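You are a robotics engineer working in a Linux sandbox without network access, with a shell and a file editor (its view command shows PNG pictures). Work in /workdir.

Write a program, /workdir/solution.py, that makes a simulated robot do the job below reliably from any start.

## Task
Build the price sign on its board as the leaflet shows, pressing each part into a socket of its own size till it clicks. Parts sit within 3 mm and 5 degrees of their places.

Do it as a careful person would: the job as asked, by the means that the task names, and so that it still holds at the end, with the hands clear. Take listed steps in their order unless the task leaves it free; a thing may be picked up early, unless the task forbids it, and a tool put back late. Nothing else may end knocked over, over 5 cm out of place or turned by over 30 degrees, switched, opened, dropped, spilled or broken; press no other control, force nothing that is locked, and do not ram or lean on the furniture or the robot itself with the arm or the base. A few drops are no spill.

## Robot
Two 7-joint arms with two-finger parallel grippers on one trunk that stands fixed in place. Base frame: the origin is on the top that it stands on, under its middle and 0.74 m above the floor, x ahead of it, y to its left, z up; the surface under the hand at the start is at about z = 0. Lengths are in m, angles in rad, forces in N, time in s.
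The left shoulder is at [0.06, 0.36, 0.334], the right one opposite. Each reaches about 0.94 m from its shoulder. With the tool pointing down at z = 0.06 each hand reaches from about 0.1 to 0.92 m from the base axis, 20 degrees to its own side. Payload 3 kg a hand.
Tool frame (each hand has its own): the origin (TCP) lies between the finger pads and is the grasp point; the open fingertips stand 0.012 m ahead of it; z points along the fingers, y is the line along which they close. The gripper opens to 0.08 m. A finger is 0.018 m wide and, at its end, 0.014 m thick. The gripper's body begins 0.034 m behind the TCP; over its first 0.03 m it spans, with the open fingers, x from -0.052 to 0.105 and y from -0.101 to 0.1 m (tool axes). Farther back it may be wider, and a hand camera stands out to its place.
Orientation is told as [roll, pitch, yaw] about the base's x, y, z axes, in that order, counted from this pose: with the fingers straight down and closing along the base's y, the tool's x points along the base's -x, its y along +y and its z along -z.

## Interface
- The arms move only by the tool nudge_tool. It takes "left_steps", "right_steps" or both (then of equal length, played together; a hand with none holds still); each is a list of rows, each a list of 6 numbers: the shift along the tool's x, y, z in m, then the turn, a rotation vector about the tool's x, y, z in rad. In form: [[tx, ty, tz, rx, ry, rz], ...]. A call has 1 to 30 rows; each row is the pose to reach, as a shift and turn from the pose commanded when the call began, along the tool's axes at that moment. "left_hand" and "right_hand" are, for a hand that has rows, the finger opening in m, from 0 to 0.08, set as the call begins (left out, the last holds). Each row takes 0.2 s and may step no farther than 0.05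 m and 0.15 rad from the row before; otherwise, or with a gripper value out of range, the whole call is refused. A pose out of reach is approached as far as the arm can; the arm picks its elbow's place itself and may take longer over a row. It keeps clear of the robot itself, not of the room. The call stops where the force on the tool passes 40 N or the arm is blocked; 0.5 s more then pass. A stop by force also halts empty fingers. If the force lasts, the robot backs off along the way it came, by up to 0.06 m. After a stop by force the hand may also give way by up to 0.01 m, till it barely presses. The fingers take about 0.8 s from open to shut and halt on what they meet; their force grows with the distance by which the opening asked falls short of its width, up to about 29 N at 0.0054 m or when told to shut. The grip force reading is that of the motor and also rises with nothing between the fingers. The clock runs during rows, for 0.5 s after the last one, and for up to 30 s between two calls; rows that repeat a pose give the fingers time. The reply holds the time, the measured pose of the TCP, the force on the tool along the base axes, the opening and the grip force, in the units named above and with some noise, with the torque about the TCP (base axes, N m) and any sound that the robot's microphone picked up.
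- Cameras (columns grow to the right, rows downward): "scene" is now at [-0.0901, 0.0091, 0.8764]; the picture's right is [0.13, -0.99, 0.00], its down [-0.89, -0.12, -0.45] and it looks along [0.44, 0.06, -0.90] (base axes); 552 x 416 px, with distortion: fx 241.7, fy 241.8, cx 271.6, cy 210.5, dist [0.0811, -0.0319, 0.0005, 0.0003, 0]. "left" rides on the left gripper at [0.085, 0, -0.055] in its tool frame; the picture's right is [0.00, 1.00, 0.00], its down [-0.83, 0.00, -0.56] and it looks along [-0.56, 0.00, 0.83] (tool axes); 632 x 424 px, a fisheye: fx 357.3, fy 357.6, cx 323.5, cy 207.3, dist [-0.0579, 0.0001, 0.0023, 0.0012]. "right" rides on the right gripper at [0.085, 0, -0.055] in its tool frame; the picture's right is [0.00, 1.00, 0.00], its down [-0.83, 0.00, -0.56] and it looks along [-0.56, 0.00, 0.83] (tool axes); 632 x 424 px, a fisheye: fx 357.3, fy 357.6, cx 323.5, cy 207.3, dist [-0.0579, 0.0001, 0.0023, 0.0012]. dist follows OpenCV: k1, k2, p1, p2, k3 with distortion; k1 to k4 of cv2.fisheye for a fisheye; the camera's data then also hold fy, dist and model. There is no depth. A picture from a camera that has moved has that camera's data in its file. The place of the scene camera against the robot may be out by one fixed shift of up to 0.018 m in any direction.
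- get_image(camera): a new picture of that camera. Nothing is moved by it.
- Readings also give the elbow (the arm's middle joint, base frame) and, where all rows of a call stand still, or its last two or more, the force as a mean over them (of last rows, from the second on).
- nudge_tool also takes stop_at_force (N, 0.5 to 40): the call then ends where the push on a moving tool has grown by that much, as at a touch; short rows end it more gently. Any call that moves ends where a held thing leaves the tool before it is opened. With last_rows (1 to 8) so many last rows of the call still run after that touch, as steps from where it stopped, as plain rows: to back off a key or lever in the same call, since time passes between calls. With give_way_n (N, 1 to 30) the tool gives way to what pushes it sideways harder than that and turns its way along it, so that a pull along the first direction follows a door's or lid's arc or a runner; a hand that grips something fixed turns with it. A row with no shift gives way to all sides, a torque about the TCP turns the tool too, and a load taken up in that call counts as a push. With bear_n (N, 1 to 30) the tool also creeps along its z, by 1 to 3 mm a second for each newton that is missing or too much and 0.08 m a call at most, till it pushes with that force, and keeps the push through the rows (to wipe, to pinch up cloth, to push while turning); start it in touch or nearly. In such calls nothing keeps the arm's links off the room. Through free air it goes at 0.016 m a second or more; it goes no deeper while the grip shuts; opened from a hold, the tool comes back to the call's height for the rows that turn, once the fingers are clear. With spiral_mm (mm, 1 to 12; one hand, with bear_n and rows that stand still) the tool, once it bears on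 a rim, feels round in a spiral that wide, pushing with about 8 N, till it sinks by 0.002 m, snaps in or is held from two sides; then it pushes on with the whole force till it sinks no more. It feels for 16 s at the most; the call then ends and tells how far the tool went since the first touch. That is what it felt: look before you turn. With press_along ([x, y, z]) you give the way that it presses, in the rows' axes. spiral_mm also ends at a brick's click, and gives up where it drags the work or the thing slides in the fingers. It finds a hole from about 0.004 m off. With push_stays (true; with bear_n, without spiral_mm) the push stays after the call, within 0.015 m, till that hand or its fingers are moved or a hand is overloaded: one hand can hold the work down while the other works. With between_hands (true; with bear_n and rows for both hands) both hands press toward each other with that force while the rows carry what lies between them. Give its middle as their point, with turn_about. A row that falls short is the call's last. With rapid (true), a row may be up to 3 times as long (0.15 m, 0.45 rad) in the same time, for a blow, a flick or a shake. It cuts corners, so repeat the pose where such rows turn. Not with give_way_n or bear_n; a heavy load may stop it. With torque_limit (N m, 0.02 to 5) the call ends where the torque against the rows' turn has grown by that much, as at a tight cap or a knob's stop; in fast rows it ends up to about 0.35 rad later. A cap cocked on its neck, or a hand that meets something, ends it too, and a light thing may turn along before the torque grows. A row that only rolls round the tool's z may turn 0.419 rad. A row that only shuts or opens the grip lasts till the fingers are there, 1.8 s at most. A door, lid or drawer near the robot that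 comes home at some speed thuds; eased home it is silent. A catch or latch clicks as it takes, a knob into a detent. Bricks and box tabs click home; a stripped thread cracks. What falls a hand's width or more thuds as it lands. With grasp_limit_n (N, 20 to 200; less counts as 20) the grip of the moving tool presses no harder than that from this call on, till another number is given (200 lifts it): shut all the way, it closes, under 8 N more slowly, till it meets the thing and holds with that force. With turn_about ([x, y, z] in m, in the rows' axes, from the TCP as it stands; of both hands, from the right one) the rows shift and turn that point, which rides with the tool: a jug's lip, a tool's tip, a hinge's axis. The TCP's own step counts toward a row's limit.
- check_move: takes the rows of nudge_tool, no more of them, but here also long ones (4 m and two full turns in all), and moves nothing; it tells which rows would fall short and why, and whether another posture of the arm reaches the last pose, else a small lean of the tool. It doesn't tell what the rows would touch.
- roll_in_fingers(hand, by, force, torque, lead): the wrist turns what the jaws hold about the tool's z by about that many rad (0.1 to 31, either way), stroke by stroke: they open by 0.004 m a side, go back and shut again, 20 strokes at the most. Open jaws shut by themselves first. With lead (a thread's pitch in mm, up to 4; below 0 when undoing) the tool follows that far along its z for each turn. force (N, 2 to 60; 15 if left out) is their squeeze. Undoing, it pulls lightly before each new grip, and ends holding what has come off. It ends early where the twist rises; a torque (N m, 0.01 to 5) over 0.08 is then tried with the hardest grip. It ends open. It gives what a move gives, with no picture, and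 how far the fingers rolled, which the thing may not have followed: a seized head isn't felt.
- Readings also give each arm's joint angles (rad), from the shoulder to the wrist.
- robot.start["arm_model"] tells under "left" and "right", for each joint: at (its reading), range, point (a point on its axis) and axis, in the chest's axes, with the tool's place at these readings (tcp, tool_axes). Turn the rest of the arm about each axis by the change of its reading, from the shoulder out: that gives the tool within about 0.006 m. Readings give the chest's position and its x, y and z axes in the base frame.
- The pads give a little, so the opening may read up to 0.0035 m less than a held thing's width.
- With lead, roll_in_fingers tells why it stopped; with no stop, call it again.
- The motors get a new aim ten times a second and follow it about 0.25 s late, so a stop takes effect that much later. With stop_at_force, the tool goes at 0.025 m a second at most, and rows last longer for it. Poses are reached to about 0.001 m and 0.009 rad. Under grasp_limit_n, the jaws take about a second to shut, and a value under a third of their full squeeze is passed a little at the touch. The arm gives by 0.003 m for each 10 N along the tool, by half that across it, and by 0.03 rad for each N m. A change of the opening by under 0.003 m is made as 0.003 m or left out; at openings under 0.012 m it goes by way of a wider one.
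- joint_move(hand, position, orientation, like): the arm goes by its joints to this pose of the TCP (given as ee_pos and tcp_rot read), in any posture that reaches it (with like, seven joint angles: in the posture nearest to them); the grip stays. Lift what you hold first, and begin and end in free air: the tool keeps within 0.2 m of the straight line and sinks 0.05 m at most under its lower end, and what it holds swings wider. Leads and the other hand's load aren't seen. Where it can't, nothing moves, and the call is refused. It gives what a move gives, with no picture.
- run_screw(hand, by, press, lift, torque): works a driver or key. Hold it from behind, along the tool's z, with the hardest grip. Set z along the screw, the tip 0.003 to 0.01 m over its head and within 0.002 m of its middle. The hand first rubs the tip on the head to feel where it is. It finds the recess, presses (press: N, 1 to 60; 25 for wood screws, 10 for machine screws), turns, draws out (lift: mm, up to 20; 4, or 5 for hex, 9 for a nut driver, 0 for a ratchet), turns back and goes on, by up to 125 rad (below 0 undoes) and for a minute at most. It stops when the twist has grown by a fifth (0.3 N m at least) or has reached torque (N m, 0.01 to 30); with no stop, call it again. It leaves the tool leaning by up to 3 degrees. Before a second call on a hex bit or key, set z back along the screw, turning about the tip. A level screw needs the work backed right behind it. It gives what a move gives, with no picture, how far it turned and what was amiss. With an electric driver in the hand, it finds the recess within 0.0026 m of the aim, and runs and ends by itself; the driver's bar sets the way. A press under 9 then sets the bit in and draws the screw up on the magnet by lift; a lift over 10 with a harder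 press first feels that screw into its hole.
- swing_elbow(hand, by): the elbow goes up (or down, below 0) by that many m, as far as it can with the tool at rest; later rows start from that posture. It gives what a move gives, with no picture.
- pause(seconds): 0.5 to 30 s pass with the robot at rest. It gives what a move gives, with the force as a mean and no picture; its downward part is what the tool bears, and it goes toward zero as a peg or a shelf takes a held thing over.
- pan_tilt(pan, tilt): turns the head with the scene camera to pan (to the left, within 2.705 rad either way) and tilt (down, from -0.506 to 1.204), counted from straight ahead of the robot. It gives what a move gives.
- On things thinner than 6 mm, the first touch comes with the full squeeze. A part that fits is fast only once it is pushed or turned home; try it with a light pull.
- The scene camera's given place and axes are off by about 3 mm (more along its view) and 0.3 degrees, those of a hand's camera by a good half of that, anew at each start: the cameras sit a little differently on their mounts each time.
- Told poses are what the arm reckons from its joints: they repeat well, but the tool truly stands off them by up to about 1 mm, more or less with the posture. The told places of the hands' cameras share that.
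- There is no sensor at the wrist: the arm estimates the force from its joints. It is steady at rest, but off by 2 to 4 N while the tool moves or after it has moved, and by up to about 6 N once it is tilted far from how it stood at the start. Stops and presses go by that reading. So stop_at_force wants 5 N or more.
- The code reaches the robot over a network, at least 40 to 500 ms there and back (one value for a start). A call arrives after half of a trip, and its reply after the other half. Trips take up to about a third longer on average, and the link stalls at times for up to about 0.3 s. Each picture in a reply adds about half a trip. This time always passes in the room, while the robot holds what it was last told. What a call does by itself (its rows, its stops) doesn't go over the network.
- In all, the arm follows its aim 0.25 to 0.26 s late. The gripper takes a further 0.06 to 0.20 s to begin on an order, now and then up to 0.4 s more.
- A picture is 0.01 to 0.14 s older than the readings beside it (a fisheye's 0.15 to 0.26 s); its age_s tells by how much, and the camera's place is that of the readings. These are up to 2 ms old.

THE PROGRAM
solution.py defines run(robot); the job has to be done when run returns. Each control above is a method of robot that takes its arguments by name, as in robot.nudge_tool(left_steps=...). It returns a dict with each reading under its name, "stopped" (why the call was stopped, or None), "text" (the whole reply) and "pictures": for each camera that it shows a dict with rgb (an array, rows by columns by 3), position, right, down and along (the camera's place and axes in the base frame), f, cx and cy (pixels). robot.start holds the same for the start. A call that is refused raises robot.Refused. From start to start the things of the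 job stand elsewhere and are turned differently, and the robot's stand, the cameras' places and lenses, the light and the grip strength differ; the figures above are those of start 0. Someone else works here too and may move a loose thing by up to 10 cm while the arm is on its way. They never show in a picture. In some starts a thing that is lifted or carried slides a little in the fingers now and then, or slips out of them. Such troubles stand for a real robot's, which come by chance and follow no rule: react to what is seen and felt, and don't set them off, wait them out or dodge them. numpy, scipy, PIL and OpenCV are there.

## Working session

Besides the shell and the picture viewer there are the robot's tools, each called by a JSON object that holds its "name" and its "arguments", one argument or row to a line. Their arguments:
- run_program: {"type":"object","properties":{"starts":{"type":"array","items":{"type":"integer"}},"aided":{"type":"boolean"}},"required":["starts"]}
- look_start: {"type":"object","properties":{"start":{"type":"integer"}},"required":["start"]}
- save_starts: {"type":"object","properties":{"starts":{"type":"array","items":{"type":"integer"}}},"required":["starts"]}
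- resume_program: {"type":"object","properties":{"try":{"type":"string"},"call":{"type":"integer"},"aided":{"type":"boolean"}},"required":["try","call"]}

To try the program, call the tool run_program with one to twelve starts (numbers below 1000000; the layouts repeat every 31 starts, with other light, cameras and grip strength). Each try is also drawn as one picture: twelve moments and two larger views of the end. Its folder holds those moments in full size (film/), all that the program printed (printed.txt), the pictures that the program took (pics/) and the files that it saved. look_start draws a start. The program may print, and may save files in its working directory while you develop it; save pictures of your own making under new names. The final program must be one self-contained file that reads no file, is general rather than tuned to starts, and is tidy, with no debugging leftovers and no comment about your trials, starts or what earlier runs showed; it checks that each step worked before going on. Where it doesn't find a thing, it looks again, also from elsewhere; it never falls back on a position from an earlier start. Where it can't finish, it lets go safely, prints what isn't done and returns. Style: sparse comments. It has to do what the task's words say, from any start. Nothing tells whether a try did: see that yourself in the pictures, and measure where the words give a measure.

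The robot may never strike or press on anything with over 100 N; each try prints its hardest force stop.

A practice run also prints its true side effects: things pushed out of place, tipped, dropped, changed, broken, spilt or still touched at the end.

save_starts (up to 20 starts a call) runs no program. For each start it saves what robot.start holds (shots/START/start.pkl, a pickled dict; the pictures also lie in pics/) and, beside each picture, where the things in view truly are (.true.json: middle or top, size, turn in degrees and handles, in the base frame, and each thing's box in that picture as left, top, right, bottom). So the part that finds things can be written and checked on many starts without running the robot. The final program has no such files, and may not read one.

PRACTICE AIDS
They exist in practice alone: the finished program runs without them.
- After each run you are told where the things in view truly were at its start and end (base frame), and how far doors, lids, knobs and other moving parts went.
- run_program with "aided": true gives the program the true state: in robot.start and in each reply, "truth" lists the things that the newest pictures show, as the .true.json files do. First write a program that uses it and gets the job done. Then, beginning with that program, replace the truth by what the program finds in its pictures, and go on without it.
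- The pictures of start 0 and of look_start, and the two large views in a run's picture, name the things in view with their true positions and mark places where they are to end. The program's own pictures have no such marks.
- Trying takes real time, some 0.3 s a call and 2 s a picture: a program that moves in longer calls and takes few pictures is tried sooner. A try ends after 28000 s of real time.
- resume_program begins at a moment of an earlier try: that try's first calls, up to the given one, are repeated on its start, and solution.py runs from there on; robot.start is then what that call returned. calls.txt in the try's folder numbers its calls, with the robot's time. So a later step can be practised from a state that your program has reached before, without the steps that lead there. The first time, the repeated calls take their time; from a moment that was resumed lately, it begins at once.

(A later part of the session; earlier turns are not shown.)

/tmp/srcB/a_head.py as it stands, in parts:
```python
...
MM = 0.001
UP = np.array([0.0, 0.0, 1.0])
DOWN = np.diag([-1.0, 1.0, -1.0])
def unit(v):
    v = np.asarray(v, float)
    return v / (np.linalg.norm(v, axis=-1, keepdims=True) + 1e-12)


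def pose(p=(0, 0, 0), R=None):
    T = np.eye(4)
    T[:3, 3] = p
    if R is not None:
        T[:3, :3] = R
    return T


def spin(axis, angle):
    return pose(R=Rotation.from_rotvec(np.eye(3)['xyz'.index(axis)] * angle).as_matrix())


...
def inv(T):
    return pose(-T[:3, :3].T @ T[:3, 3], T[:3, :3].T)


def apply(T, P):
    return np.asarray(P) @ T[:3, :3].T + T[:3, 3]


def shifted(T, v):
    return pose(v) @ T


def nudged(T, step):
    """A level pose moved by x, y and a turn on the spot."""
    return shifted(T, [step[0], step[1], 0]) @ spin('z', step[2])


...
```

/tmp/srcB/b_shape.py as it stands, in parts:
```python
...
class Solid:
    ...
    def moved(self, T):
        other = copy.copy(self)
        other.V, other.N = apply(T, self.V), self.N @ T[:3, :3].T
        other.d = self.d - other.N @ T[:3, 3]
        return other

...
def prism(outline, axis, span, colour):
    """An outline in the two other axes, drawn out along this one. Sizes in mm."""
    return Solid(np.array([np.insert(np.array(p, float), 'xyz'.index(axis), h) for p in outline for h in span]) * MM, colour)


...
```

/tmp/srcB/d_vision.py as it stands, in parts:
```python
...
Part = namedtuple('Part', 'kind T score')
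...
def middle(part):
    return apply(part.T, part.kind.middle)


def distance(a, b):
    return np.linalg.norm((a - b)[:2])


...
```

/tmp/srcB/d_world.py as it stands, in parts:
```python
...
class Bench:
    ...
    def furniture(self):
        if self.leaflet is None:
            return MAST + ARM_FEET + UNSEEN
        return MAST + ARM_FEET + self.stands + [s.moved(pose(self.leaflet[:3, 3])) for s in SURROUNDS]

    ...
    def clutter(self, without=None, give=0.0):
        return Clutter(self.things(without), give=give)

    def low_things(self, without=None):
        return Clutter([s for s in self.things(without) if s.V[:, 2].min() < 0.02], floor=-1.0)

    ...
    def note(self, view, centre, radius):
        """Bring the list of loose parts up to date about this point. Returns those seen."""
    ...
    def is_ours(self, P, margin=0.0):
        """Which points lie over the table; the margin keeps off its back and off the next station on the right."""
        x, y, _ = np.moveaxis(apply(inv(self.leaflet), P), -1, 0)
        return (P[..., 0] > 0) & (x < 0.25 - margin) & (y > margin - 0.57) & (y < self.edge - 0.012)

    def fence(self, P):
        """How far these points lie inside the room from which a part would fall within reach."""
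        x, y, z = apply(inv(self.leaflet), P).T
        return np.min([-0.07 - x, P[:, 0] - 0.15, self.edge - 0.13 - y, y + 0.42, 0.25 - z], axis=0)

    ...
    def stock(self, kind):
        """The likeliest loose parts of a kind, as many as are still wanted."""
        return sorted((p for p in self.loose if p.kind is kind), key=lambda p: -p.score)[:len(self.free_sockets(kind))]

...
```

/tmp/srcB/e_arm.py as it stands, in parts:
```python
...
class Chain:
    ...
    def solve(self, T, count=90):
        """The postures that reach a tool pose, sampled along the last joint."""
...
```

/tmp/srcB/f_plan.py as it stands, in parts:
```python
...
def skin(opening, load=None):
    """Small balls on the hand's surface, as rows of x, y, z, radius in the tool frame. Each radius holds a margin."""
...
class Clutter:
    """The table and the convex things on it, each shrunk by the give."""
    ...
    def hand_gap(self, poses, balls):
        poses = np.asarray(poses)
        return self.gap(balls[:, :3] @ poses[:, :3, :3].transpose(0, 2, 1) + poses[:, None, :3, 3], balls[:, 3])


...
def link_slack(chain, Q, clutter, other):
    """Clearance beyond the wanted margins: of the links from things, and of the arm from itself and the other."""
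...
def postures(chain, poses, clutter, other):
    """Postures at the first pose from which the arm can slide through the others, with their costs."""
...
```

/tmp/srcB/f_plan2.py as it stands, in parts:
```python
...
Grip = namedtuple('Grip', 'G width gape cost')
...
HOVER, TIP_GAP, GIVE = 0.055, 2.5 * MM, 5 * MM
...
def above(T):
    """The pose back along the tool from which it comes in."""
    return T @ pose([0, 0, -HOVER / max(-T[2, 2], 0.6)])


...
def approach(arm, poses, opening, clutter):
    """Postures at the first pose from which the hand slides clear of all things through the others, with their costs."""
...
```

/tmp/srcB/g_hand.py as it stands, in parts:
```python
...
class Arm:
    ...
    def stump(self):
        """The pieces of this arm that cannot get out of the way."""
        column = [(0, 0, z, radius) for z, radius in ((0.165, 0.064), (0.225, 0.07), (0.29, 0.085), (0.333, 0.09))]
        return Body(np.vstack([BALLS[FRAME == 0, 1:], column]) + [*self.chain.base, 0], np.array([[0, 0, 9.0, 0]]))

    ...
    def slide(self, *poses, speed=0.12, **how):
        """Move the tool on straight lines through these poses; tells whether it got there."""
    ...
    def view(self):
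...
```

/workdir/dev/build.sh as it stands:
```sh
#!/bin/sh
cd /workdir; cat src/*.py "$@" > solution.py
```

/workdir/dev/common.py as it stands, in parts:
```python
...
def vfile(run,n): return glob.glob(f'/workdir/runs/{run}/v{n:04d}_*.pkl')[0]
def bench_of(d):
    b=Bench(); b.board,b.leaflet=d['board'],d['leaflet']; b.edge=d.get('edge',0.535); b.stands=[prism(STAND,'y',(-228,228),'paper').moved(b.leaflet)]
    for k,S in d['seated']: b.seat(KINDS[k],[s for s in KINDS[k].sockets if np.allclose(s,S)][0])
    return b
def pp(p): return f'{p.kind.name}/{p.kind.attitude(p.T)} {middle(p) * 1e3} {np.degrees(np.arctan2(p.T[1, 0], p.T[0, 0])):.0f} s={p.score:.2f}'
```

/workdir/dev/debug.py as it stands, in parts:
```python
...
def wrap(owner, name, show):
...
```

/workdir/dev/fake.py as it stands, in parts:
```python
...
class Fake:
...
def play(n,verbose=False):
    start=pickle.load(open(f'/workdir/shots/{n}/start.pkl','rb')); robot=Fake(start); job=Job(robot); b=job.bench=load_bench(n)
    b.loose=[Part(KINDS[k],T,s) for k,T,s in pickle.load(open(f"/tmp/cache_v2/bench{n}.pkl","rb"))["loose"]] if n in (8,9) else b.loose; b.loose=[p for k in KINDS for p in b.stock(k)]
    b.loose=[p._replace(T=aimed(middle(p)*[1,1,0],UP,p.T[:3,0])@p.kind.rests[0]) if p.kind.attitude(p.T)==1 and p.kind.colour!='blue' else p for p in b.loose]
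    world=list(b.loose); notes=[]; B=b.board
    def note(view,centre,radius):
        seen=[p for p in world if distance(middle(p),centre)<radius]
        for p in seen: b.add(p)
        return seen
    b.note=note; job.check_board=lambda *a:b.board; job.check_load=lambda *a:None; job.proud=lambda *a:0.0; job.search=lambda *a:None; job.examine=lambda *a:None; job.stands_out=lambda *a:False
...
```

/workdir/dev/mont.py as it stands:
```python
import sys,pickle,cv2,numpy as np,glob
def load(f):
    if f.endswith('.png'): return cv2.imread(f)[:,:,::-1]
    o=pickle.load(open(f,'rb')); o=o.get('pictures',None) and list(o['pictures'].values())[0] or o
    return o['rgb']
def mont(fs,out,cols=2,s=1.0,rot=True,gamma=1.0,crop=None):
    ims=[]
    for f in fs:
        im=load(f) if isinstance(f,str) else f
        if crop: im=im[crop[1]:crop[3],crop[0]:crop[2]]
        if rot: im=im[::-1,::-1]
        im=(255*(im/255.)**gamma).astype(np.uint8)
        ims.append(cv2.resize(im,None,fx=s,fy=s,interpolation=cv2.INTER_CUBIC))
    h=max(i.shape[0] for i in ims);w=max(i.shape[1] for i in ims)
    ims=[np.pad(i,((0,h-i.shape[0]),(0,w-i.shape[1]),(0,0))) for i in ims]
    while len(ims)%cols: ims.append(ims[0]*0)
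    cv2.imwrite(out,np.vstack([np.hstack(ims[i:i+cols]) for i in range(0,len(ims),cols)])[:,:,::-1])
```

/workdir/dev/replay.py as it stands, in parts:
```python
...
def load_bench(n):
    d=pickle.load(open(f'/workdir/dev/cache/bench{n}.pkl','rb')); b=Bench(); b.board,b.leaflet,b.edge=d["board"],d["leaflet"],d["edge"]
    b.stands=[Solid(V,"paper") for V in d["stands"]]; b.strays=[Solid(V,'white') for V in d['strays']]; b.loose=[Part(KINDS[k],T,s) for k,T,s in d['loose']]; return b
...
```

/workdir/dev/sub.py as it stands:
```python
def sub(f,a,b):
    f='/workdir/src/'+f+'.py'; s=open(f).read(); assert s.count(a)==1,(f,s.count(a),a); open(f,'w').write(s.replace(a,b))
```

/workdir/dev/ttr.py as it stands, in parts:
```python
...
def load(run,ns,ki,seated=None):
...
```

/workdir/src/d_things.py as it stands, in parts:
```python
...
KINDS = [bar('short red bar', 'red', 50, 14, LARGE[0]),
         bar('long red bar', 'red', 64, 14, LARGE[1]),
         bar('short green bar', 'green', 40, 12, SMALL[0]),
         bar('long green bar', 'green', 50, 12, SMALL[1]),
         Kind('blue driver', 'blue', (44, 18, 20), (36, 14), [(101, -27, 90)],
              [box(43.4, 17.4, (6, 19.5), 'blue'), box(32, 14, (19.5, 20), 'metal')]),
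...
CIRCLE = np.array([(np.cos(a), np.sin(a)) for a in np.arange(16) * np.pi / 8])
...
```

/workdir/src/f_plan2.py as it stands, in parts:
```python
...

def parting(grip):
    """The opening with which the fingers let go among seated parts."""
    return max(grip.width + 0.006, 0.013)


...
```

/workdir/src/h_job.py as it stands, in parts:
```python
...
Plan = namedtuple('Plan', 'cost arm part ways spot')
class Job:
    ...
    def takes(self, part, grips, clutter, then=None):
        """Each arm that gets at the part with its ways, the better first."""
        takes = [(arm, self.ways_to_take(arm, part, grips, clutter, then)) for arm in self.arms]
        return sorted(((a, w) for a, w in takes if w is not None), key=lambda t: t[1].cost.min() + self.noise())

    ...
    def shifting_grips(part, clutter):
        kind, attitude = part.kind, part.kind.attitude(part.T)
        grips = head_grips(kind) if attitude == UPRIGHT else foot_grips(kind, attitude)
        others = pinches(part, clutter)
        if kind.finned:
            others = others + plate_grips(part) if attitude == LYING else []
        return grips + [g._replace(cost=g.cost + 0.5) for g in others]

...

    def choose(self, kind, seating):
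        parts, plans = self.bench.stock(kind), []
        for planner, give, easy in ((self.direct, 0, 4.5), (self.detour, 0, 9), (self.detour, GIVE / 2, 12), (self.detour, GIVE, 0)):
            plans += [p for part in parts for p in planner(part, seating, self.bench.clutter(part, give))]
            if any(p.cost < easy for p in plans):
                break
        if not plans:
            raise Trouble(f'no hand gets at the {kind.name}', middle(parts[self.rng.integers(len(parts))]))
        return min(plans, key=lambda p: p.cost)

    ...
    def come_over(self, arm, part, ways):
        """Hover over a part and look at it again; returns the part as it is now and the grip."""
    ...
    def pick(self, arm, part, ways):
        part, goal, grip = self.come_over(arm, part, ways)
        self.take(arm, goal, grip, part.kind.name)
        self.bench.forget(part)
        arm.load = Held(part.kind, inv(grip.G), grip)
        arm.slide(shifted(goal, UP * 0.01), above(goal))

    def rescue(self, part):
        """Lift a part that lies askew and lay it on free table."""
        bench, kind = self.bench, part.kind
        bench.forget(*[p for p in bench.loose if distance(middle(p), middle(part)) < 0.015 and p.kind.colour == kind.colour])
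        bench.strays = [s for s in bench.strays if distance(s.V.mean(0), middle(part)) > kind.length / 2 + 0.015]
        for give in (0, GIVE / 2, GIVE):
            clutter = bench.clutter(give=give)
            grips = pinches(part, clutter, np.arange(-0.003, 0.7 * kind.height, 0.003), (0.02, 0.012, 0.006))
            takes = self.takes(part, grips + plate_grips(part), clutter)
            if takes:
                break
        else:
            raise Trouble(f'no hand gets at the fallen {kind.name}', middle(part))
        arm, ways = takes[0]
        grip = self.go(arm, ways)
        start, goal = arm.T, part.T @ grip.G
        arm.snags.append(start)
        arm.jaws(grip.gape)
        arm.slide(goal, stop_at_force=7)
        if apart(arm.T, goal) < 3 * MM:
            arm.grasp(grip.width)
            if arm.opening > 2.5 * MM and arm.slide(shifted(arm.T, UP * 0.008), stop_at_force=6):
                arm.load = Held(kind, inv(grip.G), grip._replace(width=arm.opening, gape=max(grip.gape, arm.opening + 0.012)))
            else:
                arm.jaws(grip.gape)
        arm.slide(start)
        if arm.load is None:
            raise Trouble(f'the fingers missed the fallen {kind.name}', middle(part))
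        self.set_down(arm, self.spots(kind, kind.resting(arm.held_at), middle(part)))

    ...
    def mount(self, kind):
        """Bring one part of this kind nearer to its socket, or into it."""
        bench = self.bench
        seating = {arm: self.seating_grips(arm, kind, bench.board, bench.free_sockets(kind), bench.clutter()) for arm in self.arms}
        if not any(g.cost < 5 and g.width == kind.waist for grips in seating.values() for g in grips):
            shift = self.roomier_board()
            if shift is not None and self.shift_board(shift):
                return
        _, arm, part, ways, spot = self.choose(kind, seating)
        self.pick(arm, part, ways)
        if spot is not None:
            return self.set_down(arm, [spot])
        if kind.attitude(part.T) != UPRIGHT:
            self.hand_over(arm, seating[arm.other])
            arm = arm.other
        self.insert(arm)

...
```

```bash
cd /workdir; cp -r src /tmp/src_before_guard; cd dev; cat replay.py | head -40; python3 - <<'E'
from sub import sub
sub('d_things','''# Each arm's foot with its flange, and above it the room that the robot keeps its hands out of.
ARM_FEET = [solid.moved(pose([0.06, 0.36 * s, 0])) for s in (-1, 1) for solid in (
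    prism(CIRCLE * 76, 'z', (0, 80), 'hand'), prism([(-150, -75), (15, -94), (40, -65), (40, 65), (15, 94), (-150, 75)], 'z', (0, 20), 'hand'),
    prism(CIRCLE * 93 - [0, 5 * s], 'z', (48, 130), 'hand'), prism(CIRCLE * 102, 'z', (128, 175), 'hand'))]
''','''FLANGE = [(-150, -75), (15, -94), (40, -65), (40, 65), (15, 94), (-150, 75)]
ARM_FEET = [solid.moved(pose([0.06, 0.36 * s, 0])) for s in (-1, 1)
            for solid in (prism(CIRCLE * 76, 'z', (0, 140), 'hand'), prism(FLANGE, 'z', (0, 20), 'hand'))]
# Points of the hand, and how far the robot keeps each from the axis of an arm's foot.
GUARDED = np.array([(0, 75, -55, 127), (0, -75, -55, 127), (88, 0, -72, 122), (5, 0, -61, 160),
                    (3, 60, -122, 136), (3, -60, -122, 136)]) * MM
''')
sub('f_plan','''def line(A, B''','''def guard_gap(P, R):
    """How far the hand, at these places and turns, is from being held back by the robot."""
    x, y, z = (GUARDED[:, :3] @ R.transpose(0, 2, 1) + P[:, None]).T
    return (np.sqrt((x - 0.06) ** 2 + (abs(y) - 0.36) ** 2 + np.maximum(z - 0.136, 0) ** 2).T - GUARDED[:, 3]).min(1)


def line(A, B''')
sub('f_plan','''    return np.minimum(link_slack(chain, Q, clutter, other), gap - 0.015)''','''    return np.min([link_slack(chain, Q, clutter, other), gap - 0.015, guard_gap(P[:, 8], R[:, 8]) - 0.01], axis=0)''')
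E
cat > gtest.py <<'E'
from common import *
D,T,O,own,w,gap,og,sg=pickle.load(open('keep.pkl','rb'))
ok=(og>25)|~own; ok&=np.array(["body" in d['why'] for d in D])
g=guard_gap(T[:,:3,3],T[:,:3,:3])*1e3
print(len(g),ok.sum(),np.percentile(g[ok],[0,1,5,25,50,75,95,99,100]))
print('own',np.percentile(g[ok&own],[0,1,5,25,50,75,95,99,100]),'other',np.percentile(g[ok&~own],[0,1,5,25,50,75,95,99,100]))
print('rest',np.percentile(g[~ok],[0,1,5,25,50,75,95,99,100]))
E
OMP_NUM_THREADS=1 python3 gtest.py; cat probe_keep.py; cat keep2.py | head -30
```

```text
from common import *
def views_of(n):
    for r in ('019','020','017'):
        fs=sorted(glob.glob(f'/workdir/runs/{r}_start{n}/v00[012]*_look.pkl'))[:8]
        if fs: return [dview(f)[0] for f in fs]
    return [surveyview(f) for f in sorted(glob.glob(f'/workdir/runs/014_start{n}/v*.pkl'))]
def stage(n):
    f=f'/workdir/dev/cache/stage{n}.pkl'; V=views_of(n); b=Bench()
    if os.path.exists(f): b.board,b.leaflet=pickle.load(open(f,'rb'))
    else:
        gaze=np.mean([v.ground([v.size/2])[0][1] for v in V]); area=[-0.06,gaze-0.62],[0.76,gaze+0.62]
        assert b.find_board(V,chart(*area,3*MM,RIM)); s,b.leaflet=find_leaflet(V,chart(*area,2*MM,0.0),b.board); pickle.dump((b.board,b.leaflet),open(f,'wb'))
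    b.stands=find_stands(V,b.leaflet); b.edge=find_edge(V,b.leaflet); return V,b
def load_bench(n):
    d=pickle.load(open(f'/workdir/dev/cache/bench{n}.pkl','rb')); b=Bench(); b.board,b.leaflet,b.edge=d["board"],d["leaflet"],d["edge"]
    b.stands=[Solid(V,"paper") for V in d["stands"]]; b.strays=[Solid(V,'white') for V in d['strays']]; b.loose=[Part(KINDS[k],T,s) for k,T,s in d['loose']]; return b
if __name__=='__main__':
  os.makedirs('/workdir/dev/cache',exist_ok=True)
  for n in map(int,sys.argv[1:]):
    V,b=stage(n); t=time.time()
    for v in V: b.note(v,v.ground([v.size/2])[0],0.27)
    pickle.dump(dict(edge=b.edge,board=b.board,leaflet=b.leaflet,stands=[s.V for s in b.stands],strays=[s.V for s in b.strays],loose=[(KINDS.index(p.kind),p.T,p.score) for p in b.loose]),open(f'/workdir/dev/cache/bench{n}.pkl','wb'))
    bad=[t['name']+str(t['centre'][:2]) for t in truth(n) if t['name'] in [k.name for k in KINDS] and not any(p.kind.name==t['name'] and distance(middle(p),np.array(t['centre']))<0.005 and p.kind.attitude(p.T)==(1 if 'driver' in t['name'] else 0) for p in b.loose)]
    sp=lambda p:f'{p.kind.name[:6]}/{p.kind.attitude(p.T)}({middle(p)[0]*1e3:.0f},{middle(p)[1]*1e3:.0f}){p.score:.2f}'
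    print(n,f'{time.time()-t:.0f}s',''.join(str(sum(p.kind is k for p in b.loose)) for k in KINDS),'strays',len(b.strays),*[sp(p) for p in b.loose if p.score<0.6 or p.kind.name in('visor','blue driver')],'BAD' if bad else '',*bad,flush=True)
512 389 [-13.65  -9.51  -6.73  -0.37   1.89   4.24   7.08  11.51  17.09]
own [-13.65 -13.12  -7.71  -4.22   0.83   2.87   7.6   15.28  17.09] other [-8.67 -7.28 -2.59  1.1   2.37  4.42  6.92  9.01 11.14]
rest [-25.13 -23.51 -13.83  -7.51  -0.1    4.95  11.96  24.14  38.62]


import re, pickle
def run(robot):
    job = Job(robot); rng = np.random.default_rng(int(robot.start['head pan, tilt'][0] * 1e4) % 1000 if 'head pan, tilt' in robot.start else 1)
    seed = int(abs(robot.start['left_ee_pos'][1]) * 1e4); rng = np.random.default_rng(seed)
    job.survey(); out = []; air = job.bench.airspace()
    for k in range(150):
        arm = job.arms[k // 25 % 2]; own = rng.random() < 0.6; base = (arm if own else arm.other).chain; s = base.sign
        phi = s * (rng.uniform(-1.8, 1.7) if own else rng.uniform(-2.0, 0.0))
        radial = np.array([np.cos(phi), np.sin(phi), 0]); yaw = rng.uniform(-np.pi, np.pi); tilt = rng.choice([0, 0.4, -0.4, 0.75, 0.93, 1.0])
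        def tool(r, z): return aimed(base.base * [1, 1, 0] + r * radial + UP * z, -UP, radial) @ spin('z', yaw) @ spin('y', tilt)
        if tool(0.2, 0)[:3, 2] @ radial > 0.3: continue
        Q, cost = postures(arm.chain, [tool(0.27, 0.12), tool(0.27, 0.06), tool(0.24, 0.03), tool(0.21, 0.03)], Clutter([], floor=-1), None)
        if not len(Q) or air.hand_gap([tool(0.27, 0.12)], skin(0.08))[0] < 0.015: continue
        try: job.go(arm, gather([(Q, cost, None)]))
        except Trouble: continue
        w = rng.choice([0.0, 0.03, 0.07]); arm.jaws(w)
        for z in (0.017, 0.045, 0.08):
            rs = np.arange(0.22, 0.07, -0.006)
            poses = [tool(0.27, 0.08), tool(0.26, z)] + [tool(r, z) for r in rs]
            text = robot.check_move(**{arm.side + '_steps': [untwist(inv(arm.T) @ P).tolist() for P in poses]})['text']
            m = re.search(r'\(row (\d+): ([^;]*); short by ([\d.]+)', text)
            if k < 3: print(text)
            if m: out.append(dict(side=arm.side, base=base.side, q=arm.q, w=w, row=int(m[1]), why=m[2], short=float(m[3]), T=poses[int(m[1]) - 1], radial=radial, tilt=tilt, yaw=yaw))
        pickle.dump(out, open('keep.pkl', 'wb'))
    print(len(out))
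from common import *
from scipy.optimize import least_squares
from collections import Counter
D=sum((pickle.load(open(f,'rb')) for f in glob.glob('/workdir/runs/027_*/keep.pkl')),[])
print(Counter((d['why'],d['side']==d['base']) for d in D))
D=[d for d in D if 'meet' in d['why'] and d['row']>3]
for d in D:
    d['B']=shifted(d['T'],d['radial']*0.003); d['o']=Chain(d['base']).base; c=Chain(d['side']); q=d['q'][None]
    for T in line(c.tool(d['q']),d['B'],0.02): q=c.follow(q,T)
    d['qq']=q[0]
T=np.array([d['B'] for d in D]); O=np.array([d['o'] for d in D]); own=np.array([d['side']==d['base'] for d in D]); w=np.array([d['w'] for d in D])
sg=np.array([Chain(d['base']).sign for d in D])
gap=np.array([Clutter(ARM_FEET,-1).hand_gap([d['B']],skin(d['w']))[0] for d in D])*1e3
og=np.array([own_gap(Chain(d['side']).balls(d['qq']))[0] for d in D])*1e3
print(len(D),'my gap pct',np.percentile(gap,[1,10,50,90,99]).round(),'own',np.nanpercentile(og,[1,10,50,90]).round())
pickle.dump((D,T,O,own,w,gap,og,sg),open('keep.pkl','wb'))
import matplotlib; matplotlib.use('Agg'); import matplotlib.pyplot as plt
f,ax=plt.subplots(2,3,figsize=(18,10))
for a,t in zip(ax.flat,(0,0.4,-0.4,0.75,0.93,1.0)):
    for z,m in ((0.017,'o'),(0.045,'x'),(0.08,'+')):
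        s=np.array([d['tilt']==t and abs(d['T'][2,3]-z)<1e-3 for d in D])
        a.scatter([d['yaw'] for d in np.array(D)[s]],np.hypot(*(T[s,:2,3]-O[s,:2]).T)*1e3,marker=m,c=np.where(own[s],'r','b'))
    a.set_title(str(t)); a.grid()
plt.tight_layout(); plt.savefig('m0.png',dpi=70)
```

```bash
cd /workdir/dev; python3 - <<'E'
from sub import sub
sub('f_plan','''def guard_gap(P, R):
    """How far the hand, at these places and turns, is from being held back by the robot."""
    x, y, z = (GUARDED[:, :3] @ R.transpose(0, 2, 1) + P[:, None]).T
''','''def guard_gap(P, R):
    """How far the hand, at these places and turns, is from being held back by the robot."""
    x, y, z = (GUARDED[:, :3] @ R.transpose(0, 2, 1) + P[:, None]).T
''')
sub('f_plan','''    Q = chain.solve(poses[0])
    cost, now = np.zeros(len(Q)), Q
''','''    guard = guard_gap(np.array(poses)[:, :3, 3], np.array(poses)[:, :3, :3]).min()
    if guard < 0:
        return np.zeros((0, 7)), np.zeros(0)
    Q = chain.solve(poses[0])
    cost, now = np.zeros(len(Q)), Q
''')
sub('f_plan','''    return Q, cost

''' if False else '''        Q, now, cost = (x[room > -0.008] for x in (Q, now, cost))
    return Q, cost
''','''        Q, now, cost = (x[room > -0.008] for x in (Q, now, cost))
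    return Q, cost + 250 * max(0.012 - guard, 0)
''')
E
cat > moved.py <<'E'
"""Move one part by up to 10 cm and see whether the planner gets at it."""
from fake import *
def trial(n,rng,job,b,loose):
    while True:
        p=loose[rng.integers(len(loose))]; a=rng.uniform(0,7); d=rng.uniform(0.04,0.1)
        q=Part(p.kind,nudged(pose(middle(p)*[1,1,0]),[d*np.cos(a),d*np.sin(a),rng.uniform(-.6,.6)])@pose(-middle(p)*[1,1,0])@p.T,1)
        b.loose=[o for o in loose if o is not p and KINDS.index(o.kind)>=KINDS.index(p.kind)]
        V=apply(q.T,q.kind.cloud[0][::10])
        if b.low_things().gap(V[None],np.zeros(len(V)))[0]>0.004 and b.is_ours(V).all(): break
    b.loose=b.loose+[q]; return q
if __name__=='__main__':
  out=[]
  for n in map(int,sys.argv[2:]):
    start=pickle.load(open(f'/workdir/shots/{n}/start.pkl','rb')); job=Job(Fake(start)); b=job.bench=load_bench(n); rng=np.random.default_rng(n)
    loose=[p for k in KINDS for p in b.stock(k)]; res=[]; t=time.time()
    for i in range(int(sys.argv[1])):
        q=trial(n,rng,job,b,loose); c=b.clutter(q)
        tall=Clutter(b.furniture(),-1).gap(middle(q)[None,None],np.zeros(1))[0]
        r=None
        for give in (0,GIVE/2,GIVE):
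            c=b.clutter(q,give); tk=job.takes(q,job.shifting_grips(q,c),c)
            if tk: r=tk[0][1].cost.min(); break
        out.append((n,KINDS.index(q.kind),q.T,[(KINDS.index(o.kind),o.T) for o in b.loose[:-1]],r,give,tall))
        if r is None or r>5 or give: res.append(f'{q.kind.name[:9]}{np.round(middle(q)[:2]*1e3)} tall {tall*1e3:.0f} give {give*1e3} {r and round(r,1)}')
    print(n,f'{time.time()-t:.0f}s',res,flush=True)
  pickle.dump(out,open(f'/tmp/moved{sys.argv[2]}.pkl','wb'))
E
export OMP_NUM_THREADS=1; (python3 moved.py 30 $(seq 0 2 30) > /tmp/mv0.txt 2>&1 & python3 moved.py 30 $(seq 1 2 30) > /tmp/mv1.txt 2>&1; wait); cat /tmp/mv0.txt /tmp/mv1.txt
```

```text
0 10s []
2 13s []
4 17s ['short gre[ 179. -340.] tall 46 give 0.0 6.2']
6 10s []
8 9s []
10 16s ['short red[187. 284.] tall 73 give 2.5 7.9']
12 14s []
14 12s []
16 16s []
18 13s ['short gre[ 112. -275.] tall 22 give 5.0 None']
20 13s []
22 10s []
24 19s ['yellow do[120. 275.] tall 28 give 5.0 None']
26 19s ['short red[ 45. 250.] tall 20 give 0.0 6.3']
28 12s []
30 14s ['short gre[ 154. -314.] tall 30 give 0.0 6.4']
1 19s []
3 11s []
5 12s []
7 13s []
9 13s ['long gree[ 113. -276.] tall 22 give 5.0 None']
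11 7s []
13 12s []
15 17s []
17 17s []
19 14s []
21 13s []
23 17s []
25 19s ['yellow do[119. 439.] tall 24 give 5.0 None']
27 12s ['short gre[ 141. -310.] tall 20 give 5.0 None']
29 15s ['long red [163. 332.] tall 32 give 0.0 6.4', 'long gree[  90. -254.] tall 19 give 0.0 7.0']
```

```bash
cd /workdir/dev; cat > c41.py <<'E'
from fake import *
n=41%31
start=pickle.load(open(f'/workdir/shots/{n}/start.pkl','rb')); job=Job(Fake(start))
d=pickle.load(open(vfile('026_start41',112),'rb')); b=job.bench=bench_of(d); b.stands=load_bench(n).stands; b.loose=[Part(KINDS[k],T,s) for k,T,s in d['loose']]
kind=KINDS[0]; print([pp(p) for p in b.loose if distance(middle(p),np.array([.163,.307,0]))<0.15])
q=b.stock(kind)[0]
for give in (0,GIVE/2,GIVE):
    c=b.clutter(q,give)
    for arm,w in job.takes(q,job.shifting_grips(q,c),c):
        i=w.cost.argmin(); T=q.T@w.tags[i].G; print(give,arm.side,w.cost[i],T[:3,2],guard_gap(T[None,:3,3],T[None,:3,:3])*1e3)
E
python3 c41.py
```

```text
['short red bar/0 [161.02 306.29   7.  ] -163 s=0.73']
```

```bash
cd /workdir/dev; cat >> c41.py <<'E'
c=b.clutter(q,0)
for g in job.shifting_grips(q,c):
    T=q.T@g.G; gg=guard_gap(T[None,:3,3],T[None,:3,:3])[0]*1e3
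    if gg>-5:
        print(round(g.cost,1),T[:3,2],round(gg),round(c.hand_gap([above(T),T],skin(g.gape)).min()*1e3),[(len(a.chain.solve(T)),len(postures(a.chain,[T],c,a.other.stump())[0]),len(postures(a.chain,[above(T),T],c,a.other.stump())[0])) for a in job.arms])
print(b.board[:3,3],b.leaflet[:3,3])
E
python3 c41.py
```

```text
['short red bar/0 [161.02 306.29   7.  ] -163 s=0.73']
[0.32 0.2  0.02] [0.54 0.21 0.  ]
```

```bash
cd /workdir/dev; cat > dead.py <<'E'
from fake import *
def cases():
    n=41%31
    job=Job(Fake(pickle.load(open(f'/workdir/shots/{n}/start.pkl','rb'))))
    d=pickle.load(open(vfile('026_start41',112),'rb')); b=job.bench=bench_of(d); b.stands=load_bench(n).stands; b.loose=[Part(KINDS[k],T,s) for k,T,s in d['loose']]
    yield n,job,b.stock(KINDS[0])[0]
    for f in sorted(glob.glob('/tmp/moved*.pkl')):
        for n,k,T,others,r,give,tall in pickle.load(open(f,'rb')):
            if r is None or r>5:
                job=Job(Fake(pickle.load(open(f'/workdir/shots/{n}/start.pkl','rb')))); b=job.bench=load_bench(n); q=Part(KINDS[k],T,1)
                b.loose=[Part(KINDS[j],S,1) for j,S in others]+[q]; yield n,job,q
if __name__=='__main__':
  for n,job,q in cases():
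    b=job.bench; c=b.clutter(q); P=apply(q.T,q.kind.cloud[0]); top=P[:,2].max(); m=middle(q); found=[]
    r=min(distance(m,a.chain.base) for a in job.arms)
    for off in (0,0.3,-0.3):
      for t in (0,0.4,-0.4,-0.55,0.75,0.93,1.05,1.15):
        for az in np.arange(24)*np.pi/12:
            T=pose(R=DOWN)@spin('z',az)@spin('y',t); low=apply(T,[-0.009*np.sign(t),0,0.012])
            T=shifted(T,np.r_[(m+off*q.kind.length*q.T[:3,0])[:2],top]-low)
            g=guard_gap(T[None,:3,3],T[None,:3,:3])[0]
            if g>0 and c.hand_gap([T],skin(0))[0]>0:
                k=[len(approach(a,[shifted(T,UP*0.04),T],0,c)[0]) for a in job.arms]
                if any(k): found.append((round(g*1e3),off,t,k))
    print(n,pp(q),'r',round(r*1e3),len(found),sorted(found)[::-1][:3])
E
python3 dead.py
```

```text
10 short red bar/0 [161.02 306.29   7.  ] -163 s=0.73 r 114 2 [(1, -0.3, 0.93, [5, 0]), (0, 0.3, 1.05, [45, 0])]
4 short green bar/0 [ 179.23 -339.85    6.  ] 35 s=1.00 r 121 22 [(24, 0.3, 1.05, [0, 65]), (19, 0.3, 0.93, [24, 55]), (19, 0.3, 0.93, [19, 60])]
10 short red bar/0 [186.88 284.36   7.  ] -133 s=1.00 r 148 46 [(27, 0.3, 0.93, [35, 43]), (27, 0, 0.93, [40, 62]), (19, -0.3, 0.75, [10, 60])]
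18 short green bar/0 [ 111.61 -275.19    6.  ] -82 s=1.00 r 99 3 [(5, -0.3, 1.05, [49, 29]), (4, -0.3, 1.05, [32, 26]), (3, -0.3, 1.05, [0, 44])]
24 yellow dot/0 [119.52 275.39   7.  ] 73 s=1.00 r 103 3 [(2, -0.3, 1.05, [47, 0]), (2, -0.3, 1.05, [30, 0]), (1, -0.3, 1.05, [26, 0])]
26 short red bar/0 [ 45.26 249.72   7.  ] -34 s=1.00 r 111 3 [(10, 0.3, 1.05, [30, 0]), (4, 0.3, 0.93, [29, 0]), (3, 0.3, 1.05, [33, 0])]
30 short green bar/0 [ 154.47 -313.96    6.  ] -58 s=1.00 r 105 7 [(3, 0.3, 1.05, [0, 54]), (3, 0.3, 1.05, [0, 50]), (1, 0.3, 1.05, [0, 57])]
9 long green bar/0 [ 113.07 -276.37    6.  ] 159 s=1.00 r 99 0 []
25 yellow dot/0 [118.95 439.12   7.  ] 80 s=1.00 r 99 0 []
27 short green bar/0 [ 140.77 -309.94    6.  ] 98 s=1.00 r 95 0 []
29 long red bar/0 [163.39 332.38   7.  ] -87 s=1.00 r 107 13 [(11, 0.3, 1.05, [51, 26]), (10, 0.3, 1.05, [54, 22]), (8, 0.3, 1.05, [59, 0])]
29 long green bar/0 [  89.68 -253.99    6.  ] -49 s=1.00 r 110 7 [(13, -0.3, 1.05, [44, 29]), (8, -0.3, 1.05, [0, 32]), (6, -0.3, 0.93, [48, 37])]
```

```bash
cd /workdir/dev; python3 - <<'E'
from sub import sub
sub('f_plan2','''def parting(grip):''','''def touches(part):
    """Ways to set a fingertip on top of a part, as grips of no width."""
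    P = apply(part.T, part.kind.cloud[0])
    top, along = P[P[:, 2] > P[:, 2].max() - MM], part.T[:3, 0]
    out = []
    for off, tilt, yaw, y in itertools.product((0, 0.25, -0.25), (0, 0.5, 0.8, 1.0), np.arange(16) * np.pi / 8, (0, 0.045, -0.045)):
        T = pose(top.mean(0) + off * np.ptp(top @ along) * along, DOWN) @ spin('z', yaw) @ spin('y', tilt)
        out.append(Grip(inv(part.T) @ T @ pose([0.009 * np.sign(tilt), y, -0.012]), 0, 0.08 * bool(y), tilt + 2 * abs(off) + 10 * abs(y)))
    return out


def parting(grip):''')
sub('h_job','''    def choose(self, kind, seating):
        parts, plans = self.bench.stock(kind), []
        for planner, give, easy in ((self.direct, 0, 4.5), (self.detour, 0, 9), (self.detour, GIVE / 2, 12), (self.detour, GIVE, 0)):
''','''    def drawing_out(self, part, seating, clutter):
        """A plan that slides a part under a fingertip to where a hand gets at it."""
        bench, V = self.bench, apply(part.T, part.kind.cloud[0][::20])
        low = bench.low_things(part)
        for far, side in itertools.product((0.04, 0.07, 0.1), self.rng.permutation(CIRCLE)):
            step = np.r_[far * side, 0]
            there, gaps = part._replace(T=shifted(part.T, step)), low.gap(np.linspace(V, V + step, 12), np.zeros(len(V)))
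            if gaps.min() < min(gaps[0], 0.004) - MM or bench.fence(middle(there)[None])[0] < min(bench.fence(middle(part)[None])[0], 0):
                continue
            if any(ways.cost.min() < 5 for _, ways in self.takes(there, self.shifting_grips(there, clutter), clutter)):
                for arm, ways in self.takes(part, touches(part), clutter, pose(step)):
                    return [Plan(8 + ways.cost.min(), arm, part, ways, there.T)]
        return []

    def choose(self, kind, seating):
        parts, plans = self.bench.stock(kind), []
        for planner, give, easy in ((self.direct, 0, 4.5), (self.detour, 0, 9), (self.detour, GIVE / 2, 12), (self.detour, GIVE, 12),
                                    (self.drawing_out, 0, 0)):
''')
sub('h_job','''    def rescue(self, part):''','''    def draw_out(self, arm, part, ways, spot):
        step = (spot - part.T)[:3, 3]
        part, goal, _ = self.come_over(arm, part, ways)
        arm.snags.append(arm.T)
        if arm.slide(shifted(goal, UP * 0.005)):
            arm.slide(shifted(goal, UP * -2.5 * MM), shifted(goal, step - UP * 2.5 * MM), stop_at_force=20)
        arm.slide(shifted(arm.T, UP * 0.008), above(arm.T))
        self.bench.note(arm.view(), middle(part) + step / 2, 0.12)

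    def rescue(self, part):''')
sub('h_job','''        self.pick(arm, part, ways)
        if spot is not None:''','''        if not ways.tags[0].width:
            return self.draw_out(arm, part, ways, spot)
        self.pick(arm, part, ways)
        if spot is not None:''')
E
cat > dead2.py <<'E'
from dead import *
for n,job,q in cases():
    b=job.bench; c=b.clutter(q); t=time.time(); r=min(distance(middle(q),a.chain.base) for a in job.arms)
    for p in job.drawing_out(q,None,c) or [None]:
        if p is None: print(n,pp(q),round(r*1e3),'NONE',f'{time.time()-t:.0f}s'); continue
        g=p.ways.tags[p.ways.cost.argmin()]; T=q.T@g.G
        print(n,pp(q),round(r*1e3),p.arm.side,round(p.cost,1),'gape',g.gape,'tilt',round(np.arccos(-T[2,2]),2),'guard',guard_gap(T[None,:3,3],T[None,:3,:3])*1e3,(p.spot-q.T)[:2,3]*1e3,f'{time.time()-t:.0f}s')
E
python3 dead2.py
```

```text
10 short red bar/0 [161.02 306.29   7.  ] -163 s=0.73 114 left 13.7 gape 0.08 tilt 1.0 guard [2.2] [28.28 28.28] 2s
4 short green bar/0 [ 179.23 -339.85    6.  ] 35 s=1.00 121 right 9.8 gape 0.0 tilt 1.0 guard [11.26] [ 0. 40.] 3s
10 short red bar/0 [186.88 284.36   7.  ] -133 s=1.00 148 right 9.6 gape 0.08 tilt 0.5 guard [21.08] [-15.31 -36.96] 2s
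18 short green bar/0 [ 111.61 -275.19    6.  ] -82 s=1.00 99 right 10.9 gape 0.08 tilt 1.0 guard [12.08] [28.28 28.28] 2s
24 yellow dot/0 [119.52 275.39   7.  ] 73 s=1.00 103 left 10.0 gape 0.08 tilt 1.0 guard [14.32] [40.  0.] 3s
26 short red bar/0 [ 45.26 249.72   7.  ] -34 s=1.00 111 left 12.7 gape 0.08 tilt 0.8 guard [6.97] [ 28.28 -28.28] 3s
30 short green bar/0 [ 154.47 -313.96    6.  ] -58 s=1.00 105 right 10.4 gape 0.08 tilt 1.0 guard [11.11] [28.28 28.28] 2s
9 long green bar/0 [ 113.07 -276.37    6.  ] 159 s=1.00 99 right 10.5 gape 0.08 tilt 1.0 guard [11.54] [28.28 28.28] 2s
25 yellow dot/0 [118.95 439.12   7.  ] 80 s=1.00 99 left 10.5 gape 0.08 tilt 1.0 guard [12.06] [28.28 28.28] 2s
27 short green bar/0 [ 140.77 -309.94    6.  ] 98 s=1.00 95 right 10.9 gape 0.08 tilt 1.0 guard [11.04] [28.28 28.28] 2s
29 long red bar/0 [163.39 332.38   7.  ] -87 s=1.00 107 left 10.2 gape 0.08 tilt 1.0 guard [11.06] [28.28 28.28] 2s
29 long green bar/0 [  89.68 -253.99    6.  ] -49 s=1.00 110 right 10.3 gape 0.08 tilt 1.0 guard [16.93] [28.28 28.28] 2s
```

```bash
cd /workdir/dev; cat > probe_drag.py <<'E'


def _drag_probe(job):
    b, rng = job.bench, np.random.default_rng(1)
    specs = [(1.0, 0.08), (1.0, 0.0), (0.8, 0.08), (0.5, 0.08), (0, 0.0), (1.0, 0.08), (0.8, 0.08)]
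    for kind, (tilt, gape) in zip([KINDS[i] for i in (0, 1, 2, 3, 4, 5, 6)], specs):
        for part in b.stock(kind):
            c, low, V = b.clutter(part), b.low_things(part), apply(part.T, part.kind.cloud[0][::20])
            gs = [g for g in touches(part) if g.gape == gape and abs(np.arccos(np.clip(-(part.T @ g.G)[2, 2], -1, 1)) - tilt) < 0.05]
            done = False
            for side in rng.permutation(CIRCLE):
                step = np.r_[0.045 * side, 0]
                if low.gap(np.linspace(V, V + step, 12), np.zeros(len(V))).min() < 0.004 or b.fence((middle(part) + step)[None])[0] < 0: continue
                for arm, ways in job.takes(part, gs, c, pose(step))[:1]:
                    try: job.draw_out(arm, part, ways, shifted(part.T, step))
                    except Trouble as t: print(t)
                    now = min((p for p in b.loose if p.kind is kind), key=lambda p: distance(middle(p), middle(part) + step))
                    print(tilt, gape, pp(part), 'step', step * 1e3, '->', pp(now), 'moved', (middle(now) - middle(part)) * 1e3); done = True
                if done: break
            if done: break
    # shove one towards a foot
    for part in sorted(b.stock(KINDS[0]), key=lambda p: min(distance(middle(p), a.chain.base) for a in job.arms))[:1]:
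        for k in range(5):
            part = min((p for p in b.loose if p.kind is KINDS[0]), key=lambda p: distance(middle(p), middle(part)))
            base = min((a.chain.base for a in job.arms), key=lambda o: distance(middle(part), o))
            d = (base - middle(part)) * [1, 1, 0]; r = np.linalg.norm(d); print('r', r, pp(part))
            if r < 0.108: break
            step = unit(d) * min(r - 0.102, 0.1)
            for arm, ways in job.takes(part, touches(part), b.clutter(part), pose(step))[:1]:
                job.draw_out(arm, part, ways, shifted(part.T, step)); part = part._replace(T=shifted(part.T, step))
_survey = Job.survey
def survey(self):
    _survey(self); _drag_probe(self)
Job.survey = survey
_build = Job.build
Job.build = lambda self, kind: _build(self, kind) if kind is KINDS[0] else None
wrap(Job, 'draw_out', lambda r, *a: 'done')
E
cd ..; dev/build.sh dev/logged.py dev/debug.py dev/probe_drag.py; python3 -c "import solution"
```

```text
(no output)
```

{"name": "run_program", "arguments": {
  "starts": [10,4],
  "aided": true
}}

```text
start 10: the program ran to its end; ended at 454 s after 223 calls; force stops 3, the hardest at 40 N; side effects: none; picture: runs/028_start10/film.png
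truly, at the start (base frame, m): sign board middle [0.325, 0.2, 0.012], turned -90.0 degrees; short red bar middle [0.267, 0.438, 0.007], turned 40.0 degrees; short red bar middle [0.204, 0.373, 0.007], turned -152.0 degrees; short red bar middle [0.229, 0.502, 0.007], turned -137.0 degrees; long red bar middle [0.474, 0.151, 0.007], turned 64.0 degrees; long red bar middle [0.397, 0.512, 0.007], turned 166.0 degrees; long red bar middle [0.473, 0.5, 0.007], turned 36.0 degrees; long red bar middle [0.467, 0.264, 0.007], turned 150.0 degrees; short green bar middle [0.382, -0.095, 0.006], turned 168.0 degrees; short green bar middle [0.384, 0.027, 0.006], turned 76.0 degrees; short green bar middle [0.094, 0.127, 0.006], turned -57.0 degrees; long green bar middle [0.464, 0.072, 0.006], turned 148.0 degrees; long green bar middle [0.23, -0.079, 0.006], turned -102.0 degrees; long green bar middle [0.177, 0.149, 0.006], turned 149.0 degrees; long green bar middle [0.51, -0.214, 0.006], turned 151.0 degrees; yellow dot middle [0.346, 0.476, 0.007], turned -120.0 degrees
truly, at the end (base frame, m): sign board middle [0.325, 0.199, 0.012], turned -90.0 degrees; short red bar middle [0.378, 0.265, 0.027], turned 90.0 degrees; short red bar middle [0.242, 0.265, 0.027], turned 90.0 degrees; short red bar middle [0.31, 0.265, 0.027], turned 91.0 degrees; long red bar middle [0.474, 0.151, 0.007], turned 64.0 degrees; long red bar middle [0.4, 0.501, 0.007], turned 167.0 degrees; long red bar middle [0.473, 0.5, 0.007], turned 36.0 degrees; long red bar middle [0.467, 0.264, 0.007], turned 150.0 degrees; short green bar middle [0.382, -0.095, 0.006], turned 168.0 degrees; short green bar middle [0.374, 0.011, 0.006], turned 75.0 degrees; short green bar middle [0.094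, 0.127, 0.006], turned -57.0 degrees; long green bar middle [0.465, 0.029, 0.006], turned 147.0 degrees; long green bar middle [0.23, -0.079, 0.006], turned -102.0 degrees; long green bar middle [0.177, 0.149, 0.006], turned 149.0 degrees; long green bar middle [0.51, -0.214, 0.006], turned 151.0 degrees; blue driver middle [0.168, -0.159, 0.01], turned -121.0 degrees
1.0 0.08 short red bar/0 [225.86 502.43   7.  ] -137 s=0.75 step [41.57 17.22  0.  ] -> short red bar/0 [276.39 563.5    7.  ] -138 s=0.81 moved [50.53 61.08 -0.  ]
1.0 0.0 long red bar/0 [394.61 511.67   7.  ] 76 s=0.78 step [ 17.22 -41.57   0.  ] -> long red bar/0 [400.18 499.46   7.  ] 77 s=0.71 moved [  5.58 -12.21  -0.  ]
0.8 0.08 short green bar/0 [381.85  26.93   6.  ] 76 s=0.77 step [-31.82 -31.82   0.  ] -> short green bar/0 [372.8   11.06   6.  ] 76 s=0.80 moved [ -9.04 -15.86  -0.  ]
0.5 0.08 long green bar/0 [462.6   72.28   6.  ] 58 s=0.78 step [ -0. -45.   0.] -> long green bar/0 [464.33  28.36   6.  ] 57 s=0.71 moved [  1.73 -43.91  -0.  ]
0 0.0 blue driver/1 [ 171.04 -163.75   10.  ] 149 s=0.65 step [-17.22  41.57   0.  ] -> blue driver/1 [ 167.85 -158.08   10.  ] 149 s=0.57 moved [-3.18  5.67 -0.  ]
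1.0 0.08 yellow dot/0 [346.04 474.78   7.  ] 149 s=0.61 step [-41.57 -17.22   0.  ] -> yellow dot/0 [345.68 477.1    7.  ] 149 s=0.62 moved [-0.36  2.32  0.  ]
0.8 0.08 visor/0 [417.56 371.89   5.67] -7 s=0.79 step [ 41.57 -17.22   0.  ] -> visor/0 [418.37 372.73   5.67] -7 s=0.75 moved [ 0.8   0.84 -0.  ]
r 0.14339555876310334 short red bar/0 [202.84 372.61   7.  ] -152 s=0.74
r 0.13659778598214828 short red bar/0 [196.02 372.53   7.  ] -151 s=0.77
r 0.1365632009353416 short red bar/0 [195.98 372.62   7.  ] -152 s=0.79
r 0.13292053158934883 short red bar/0 [192.18 374.     7.  ] -140 s=0.67
r 0.13326150201284062 short red bar/0 [192.53 373.95   7.  ] -140 s=0.68
Not done: 4 x long red bar, 3 x short green bar, 4 x long green bar, 1 x blue driver, 1 x yellow dot, 2 x visor

start 4: the program ran to its end; ended at 393 s after 229 calls; force stops 3, the hardest at 40 N; side effects: none; picture: runs/028_start4/film.png
truly, at the start (base frame, m): sign board middle [0.295, 0.003, 0.012], turned -90.0 degrees; short red bar middle [0.288, 0.215, 0.007], turned -7.0 degrees; short red bar middle [0.148, 0.127, 0.007], turned 62.0 degrees; short red bar middle [0.459, -0.017, 0.007], turned 72.0 degrees; long red bar middle [0.366, 0.215, 0.007], turned -137.0 degrees; long red bar middle [0.068, 0.171, 0.007], turned -58.0 degrees; long red bar middle [0.447, 0.322, 0.007], turned -17.0 degrees; long red bar middle [0.497, 0.09, 0.007], turned 161.0 degrees; short green bar middle [0.293, -0.192, 0.006], turned -24.0 degrees; short green bar middle [0.464, -0.398, 0.006], turned 98.0 degrees; short green bar middle [0.266, -0.374, 0.006], turned 5.0 degrees; long green bar middle [0.09, -0.065, 0.006], turned -32.0 degrees; long green bar middle [0.439,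 -0.305, 0.006], turned -17.0 degrees; long green bar middle [0.437, -0.214, 0.006], turned -122.0 degrees; long green bar middle [0.457, -0.136, 0.006], turned 54.0 degrees; yellow dot middle [0.267, 0.338, 0.007], turned -28.0 degrees
truly, at the end (base frame, m): sign board middle [0.294, 0.003, 0.012], turned -90.0 degrees; short red bar middle [0.279, 0.069, 0.027], turned 90.0 degrees; short red bar middle [0.211, 0.069, 0.027], turned 90.0 degrees; short red bar middle [0.347, 0.069, 0.027], turned 90.0 degrees; long red bar middle [0.366, 0.215, 0.007], turned -137.0 degrees; long red bar middle [0.068, 0.171, 0.007], turned -58.0 degrees; long red bar middle [0.447, 0.322, 0.007], turned -17.0 degrees; long red bar middle [0.476, 0.175, 0.007], turned 172.0 degrees; short green bar middle [0.293, -0.192, 0.006], turned -24.0 degrees; short green bar middle [0.464, -0.398, 0.006], turned 98.0 degrees; short green bar middle [0.254, -0.383, 0.006], turned 7.0 degrees; long green bar middle [0.09, -0.065, 0.006], turned -32.0 degrees; long green bar middle [0.436, -0.301, 0.006], turned -17.0 degrees; long green bar middle [0.437, -0.214, 0.006], turned -122.0 degrees; long green bar middle [0.457, -0.136, 0.006], turned 54.0 degrees; yellow dot middle [0.267, 0.303, 0.007], turned -29.0 degrees
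1.0 0.08 short red bar/0 [286.73 213.48   7.  ] -7 s=0.77 step [ -0. -45.   0.] -> short red bar/0 [288.35 213.96   7.  ] -7 s=0.68 moved [ 1.62  0.48 -0.  ]
1.0 0.0 long red bar/0 [496.72  89.77   7.  ] 71 s=0.75 step [-41.57  17.22   0.  ] -> long red bar/0 [477.64 174.45   7.  ] 82 s=0.79 moved [-19.08  84.68  -0.  ]
0.8 0.08 short green bar/0 [ 265.07 -374.19    6.  ] 6 s=0.85 step [-31.82 -31.82   0.  ] -> short green bar/0 [ 253.89 -383.13    6.  ] 8 s=0.71 moved [-11.18  -8.94  -0.  ]
0.5 0.08 long green bar/0 [ 438.26 -305.46    6.  ] -107 s=0.83 step [-17.22  41.57   0.  ] -> long green bar/1 [ 432.54 -301.63    9.  ] 73 s=0.65 moved [-5.72  3.83  3.  ]
0 0.0 blue driver/1 [ 359.49 -167.1    10.  ] 104 s=0.65 step [ -0. -45.   0.] -> blue driver/1 [ 363.42 -174.96   10.  ] 104 s=0.52 moved [ 3.93 -7.86  0.  ]
1.0 0.08 yellow dot/0 [264.95 337.24   7.  ] -120 s=0.56 step [ -0. -45.   0.] -> yellow dot/0 [265.7  302.26   7.  ] -118 s=0.74 moved [  0.75 -34.98  -0.  ]
0.8 0.08 visor/0 [350.36 338.05   5.67] -12 s=0.96 step [-41.57 -17.22   0.  ] -> visor/0 [349.94 338.32   5.67] -11 s=0.73 moved [-0.42  0.28 -0.  ]
r 0.24957492083931856 short red bar/0 [146.57 125.92   7.  ] 61 s=0.69
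r 0.17174456503165342 short red bar/0 [122.47 200.02   7.  ] 62 s=0.74
r 0.17155754467960657 short red bar/0 [121.4  199.81   7.  ] 61 s=0.77
r 0.1723402586713868 short red bar/0 [123.28 199.7    7.  ] 62 s=0.79
r 0.1716438239390464 short red bar/0 [125.26 201.25   7.  ] 60 s=0.76
Trying again: the short red bar is not where it was
Not done: 4 x long red bar, 3 x short green bar, 4 x long green bar, 1 x blue driver, 1 x yellow dot, 2 x visor
```

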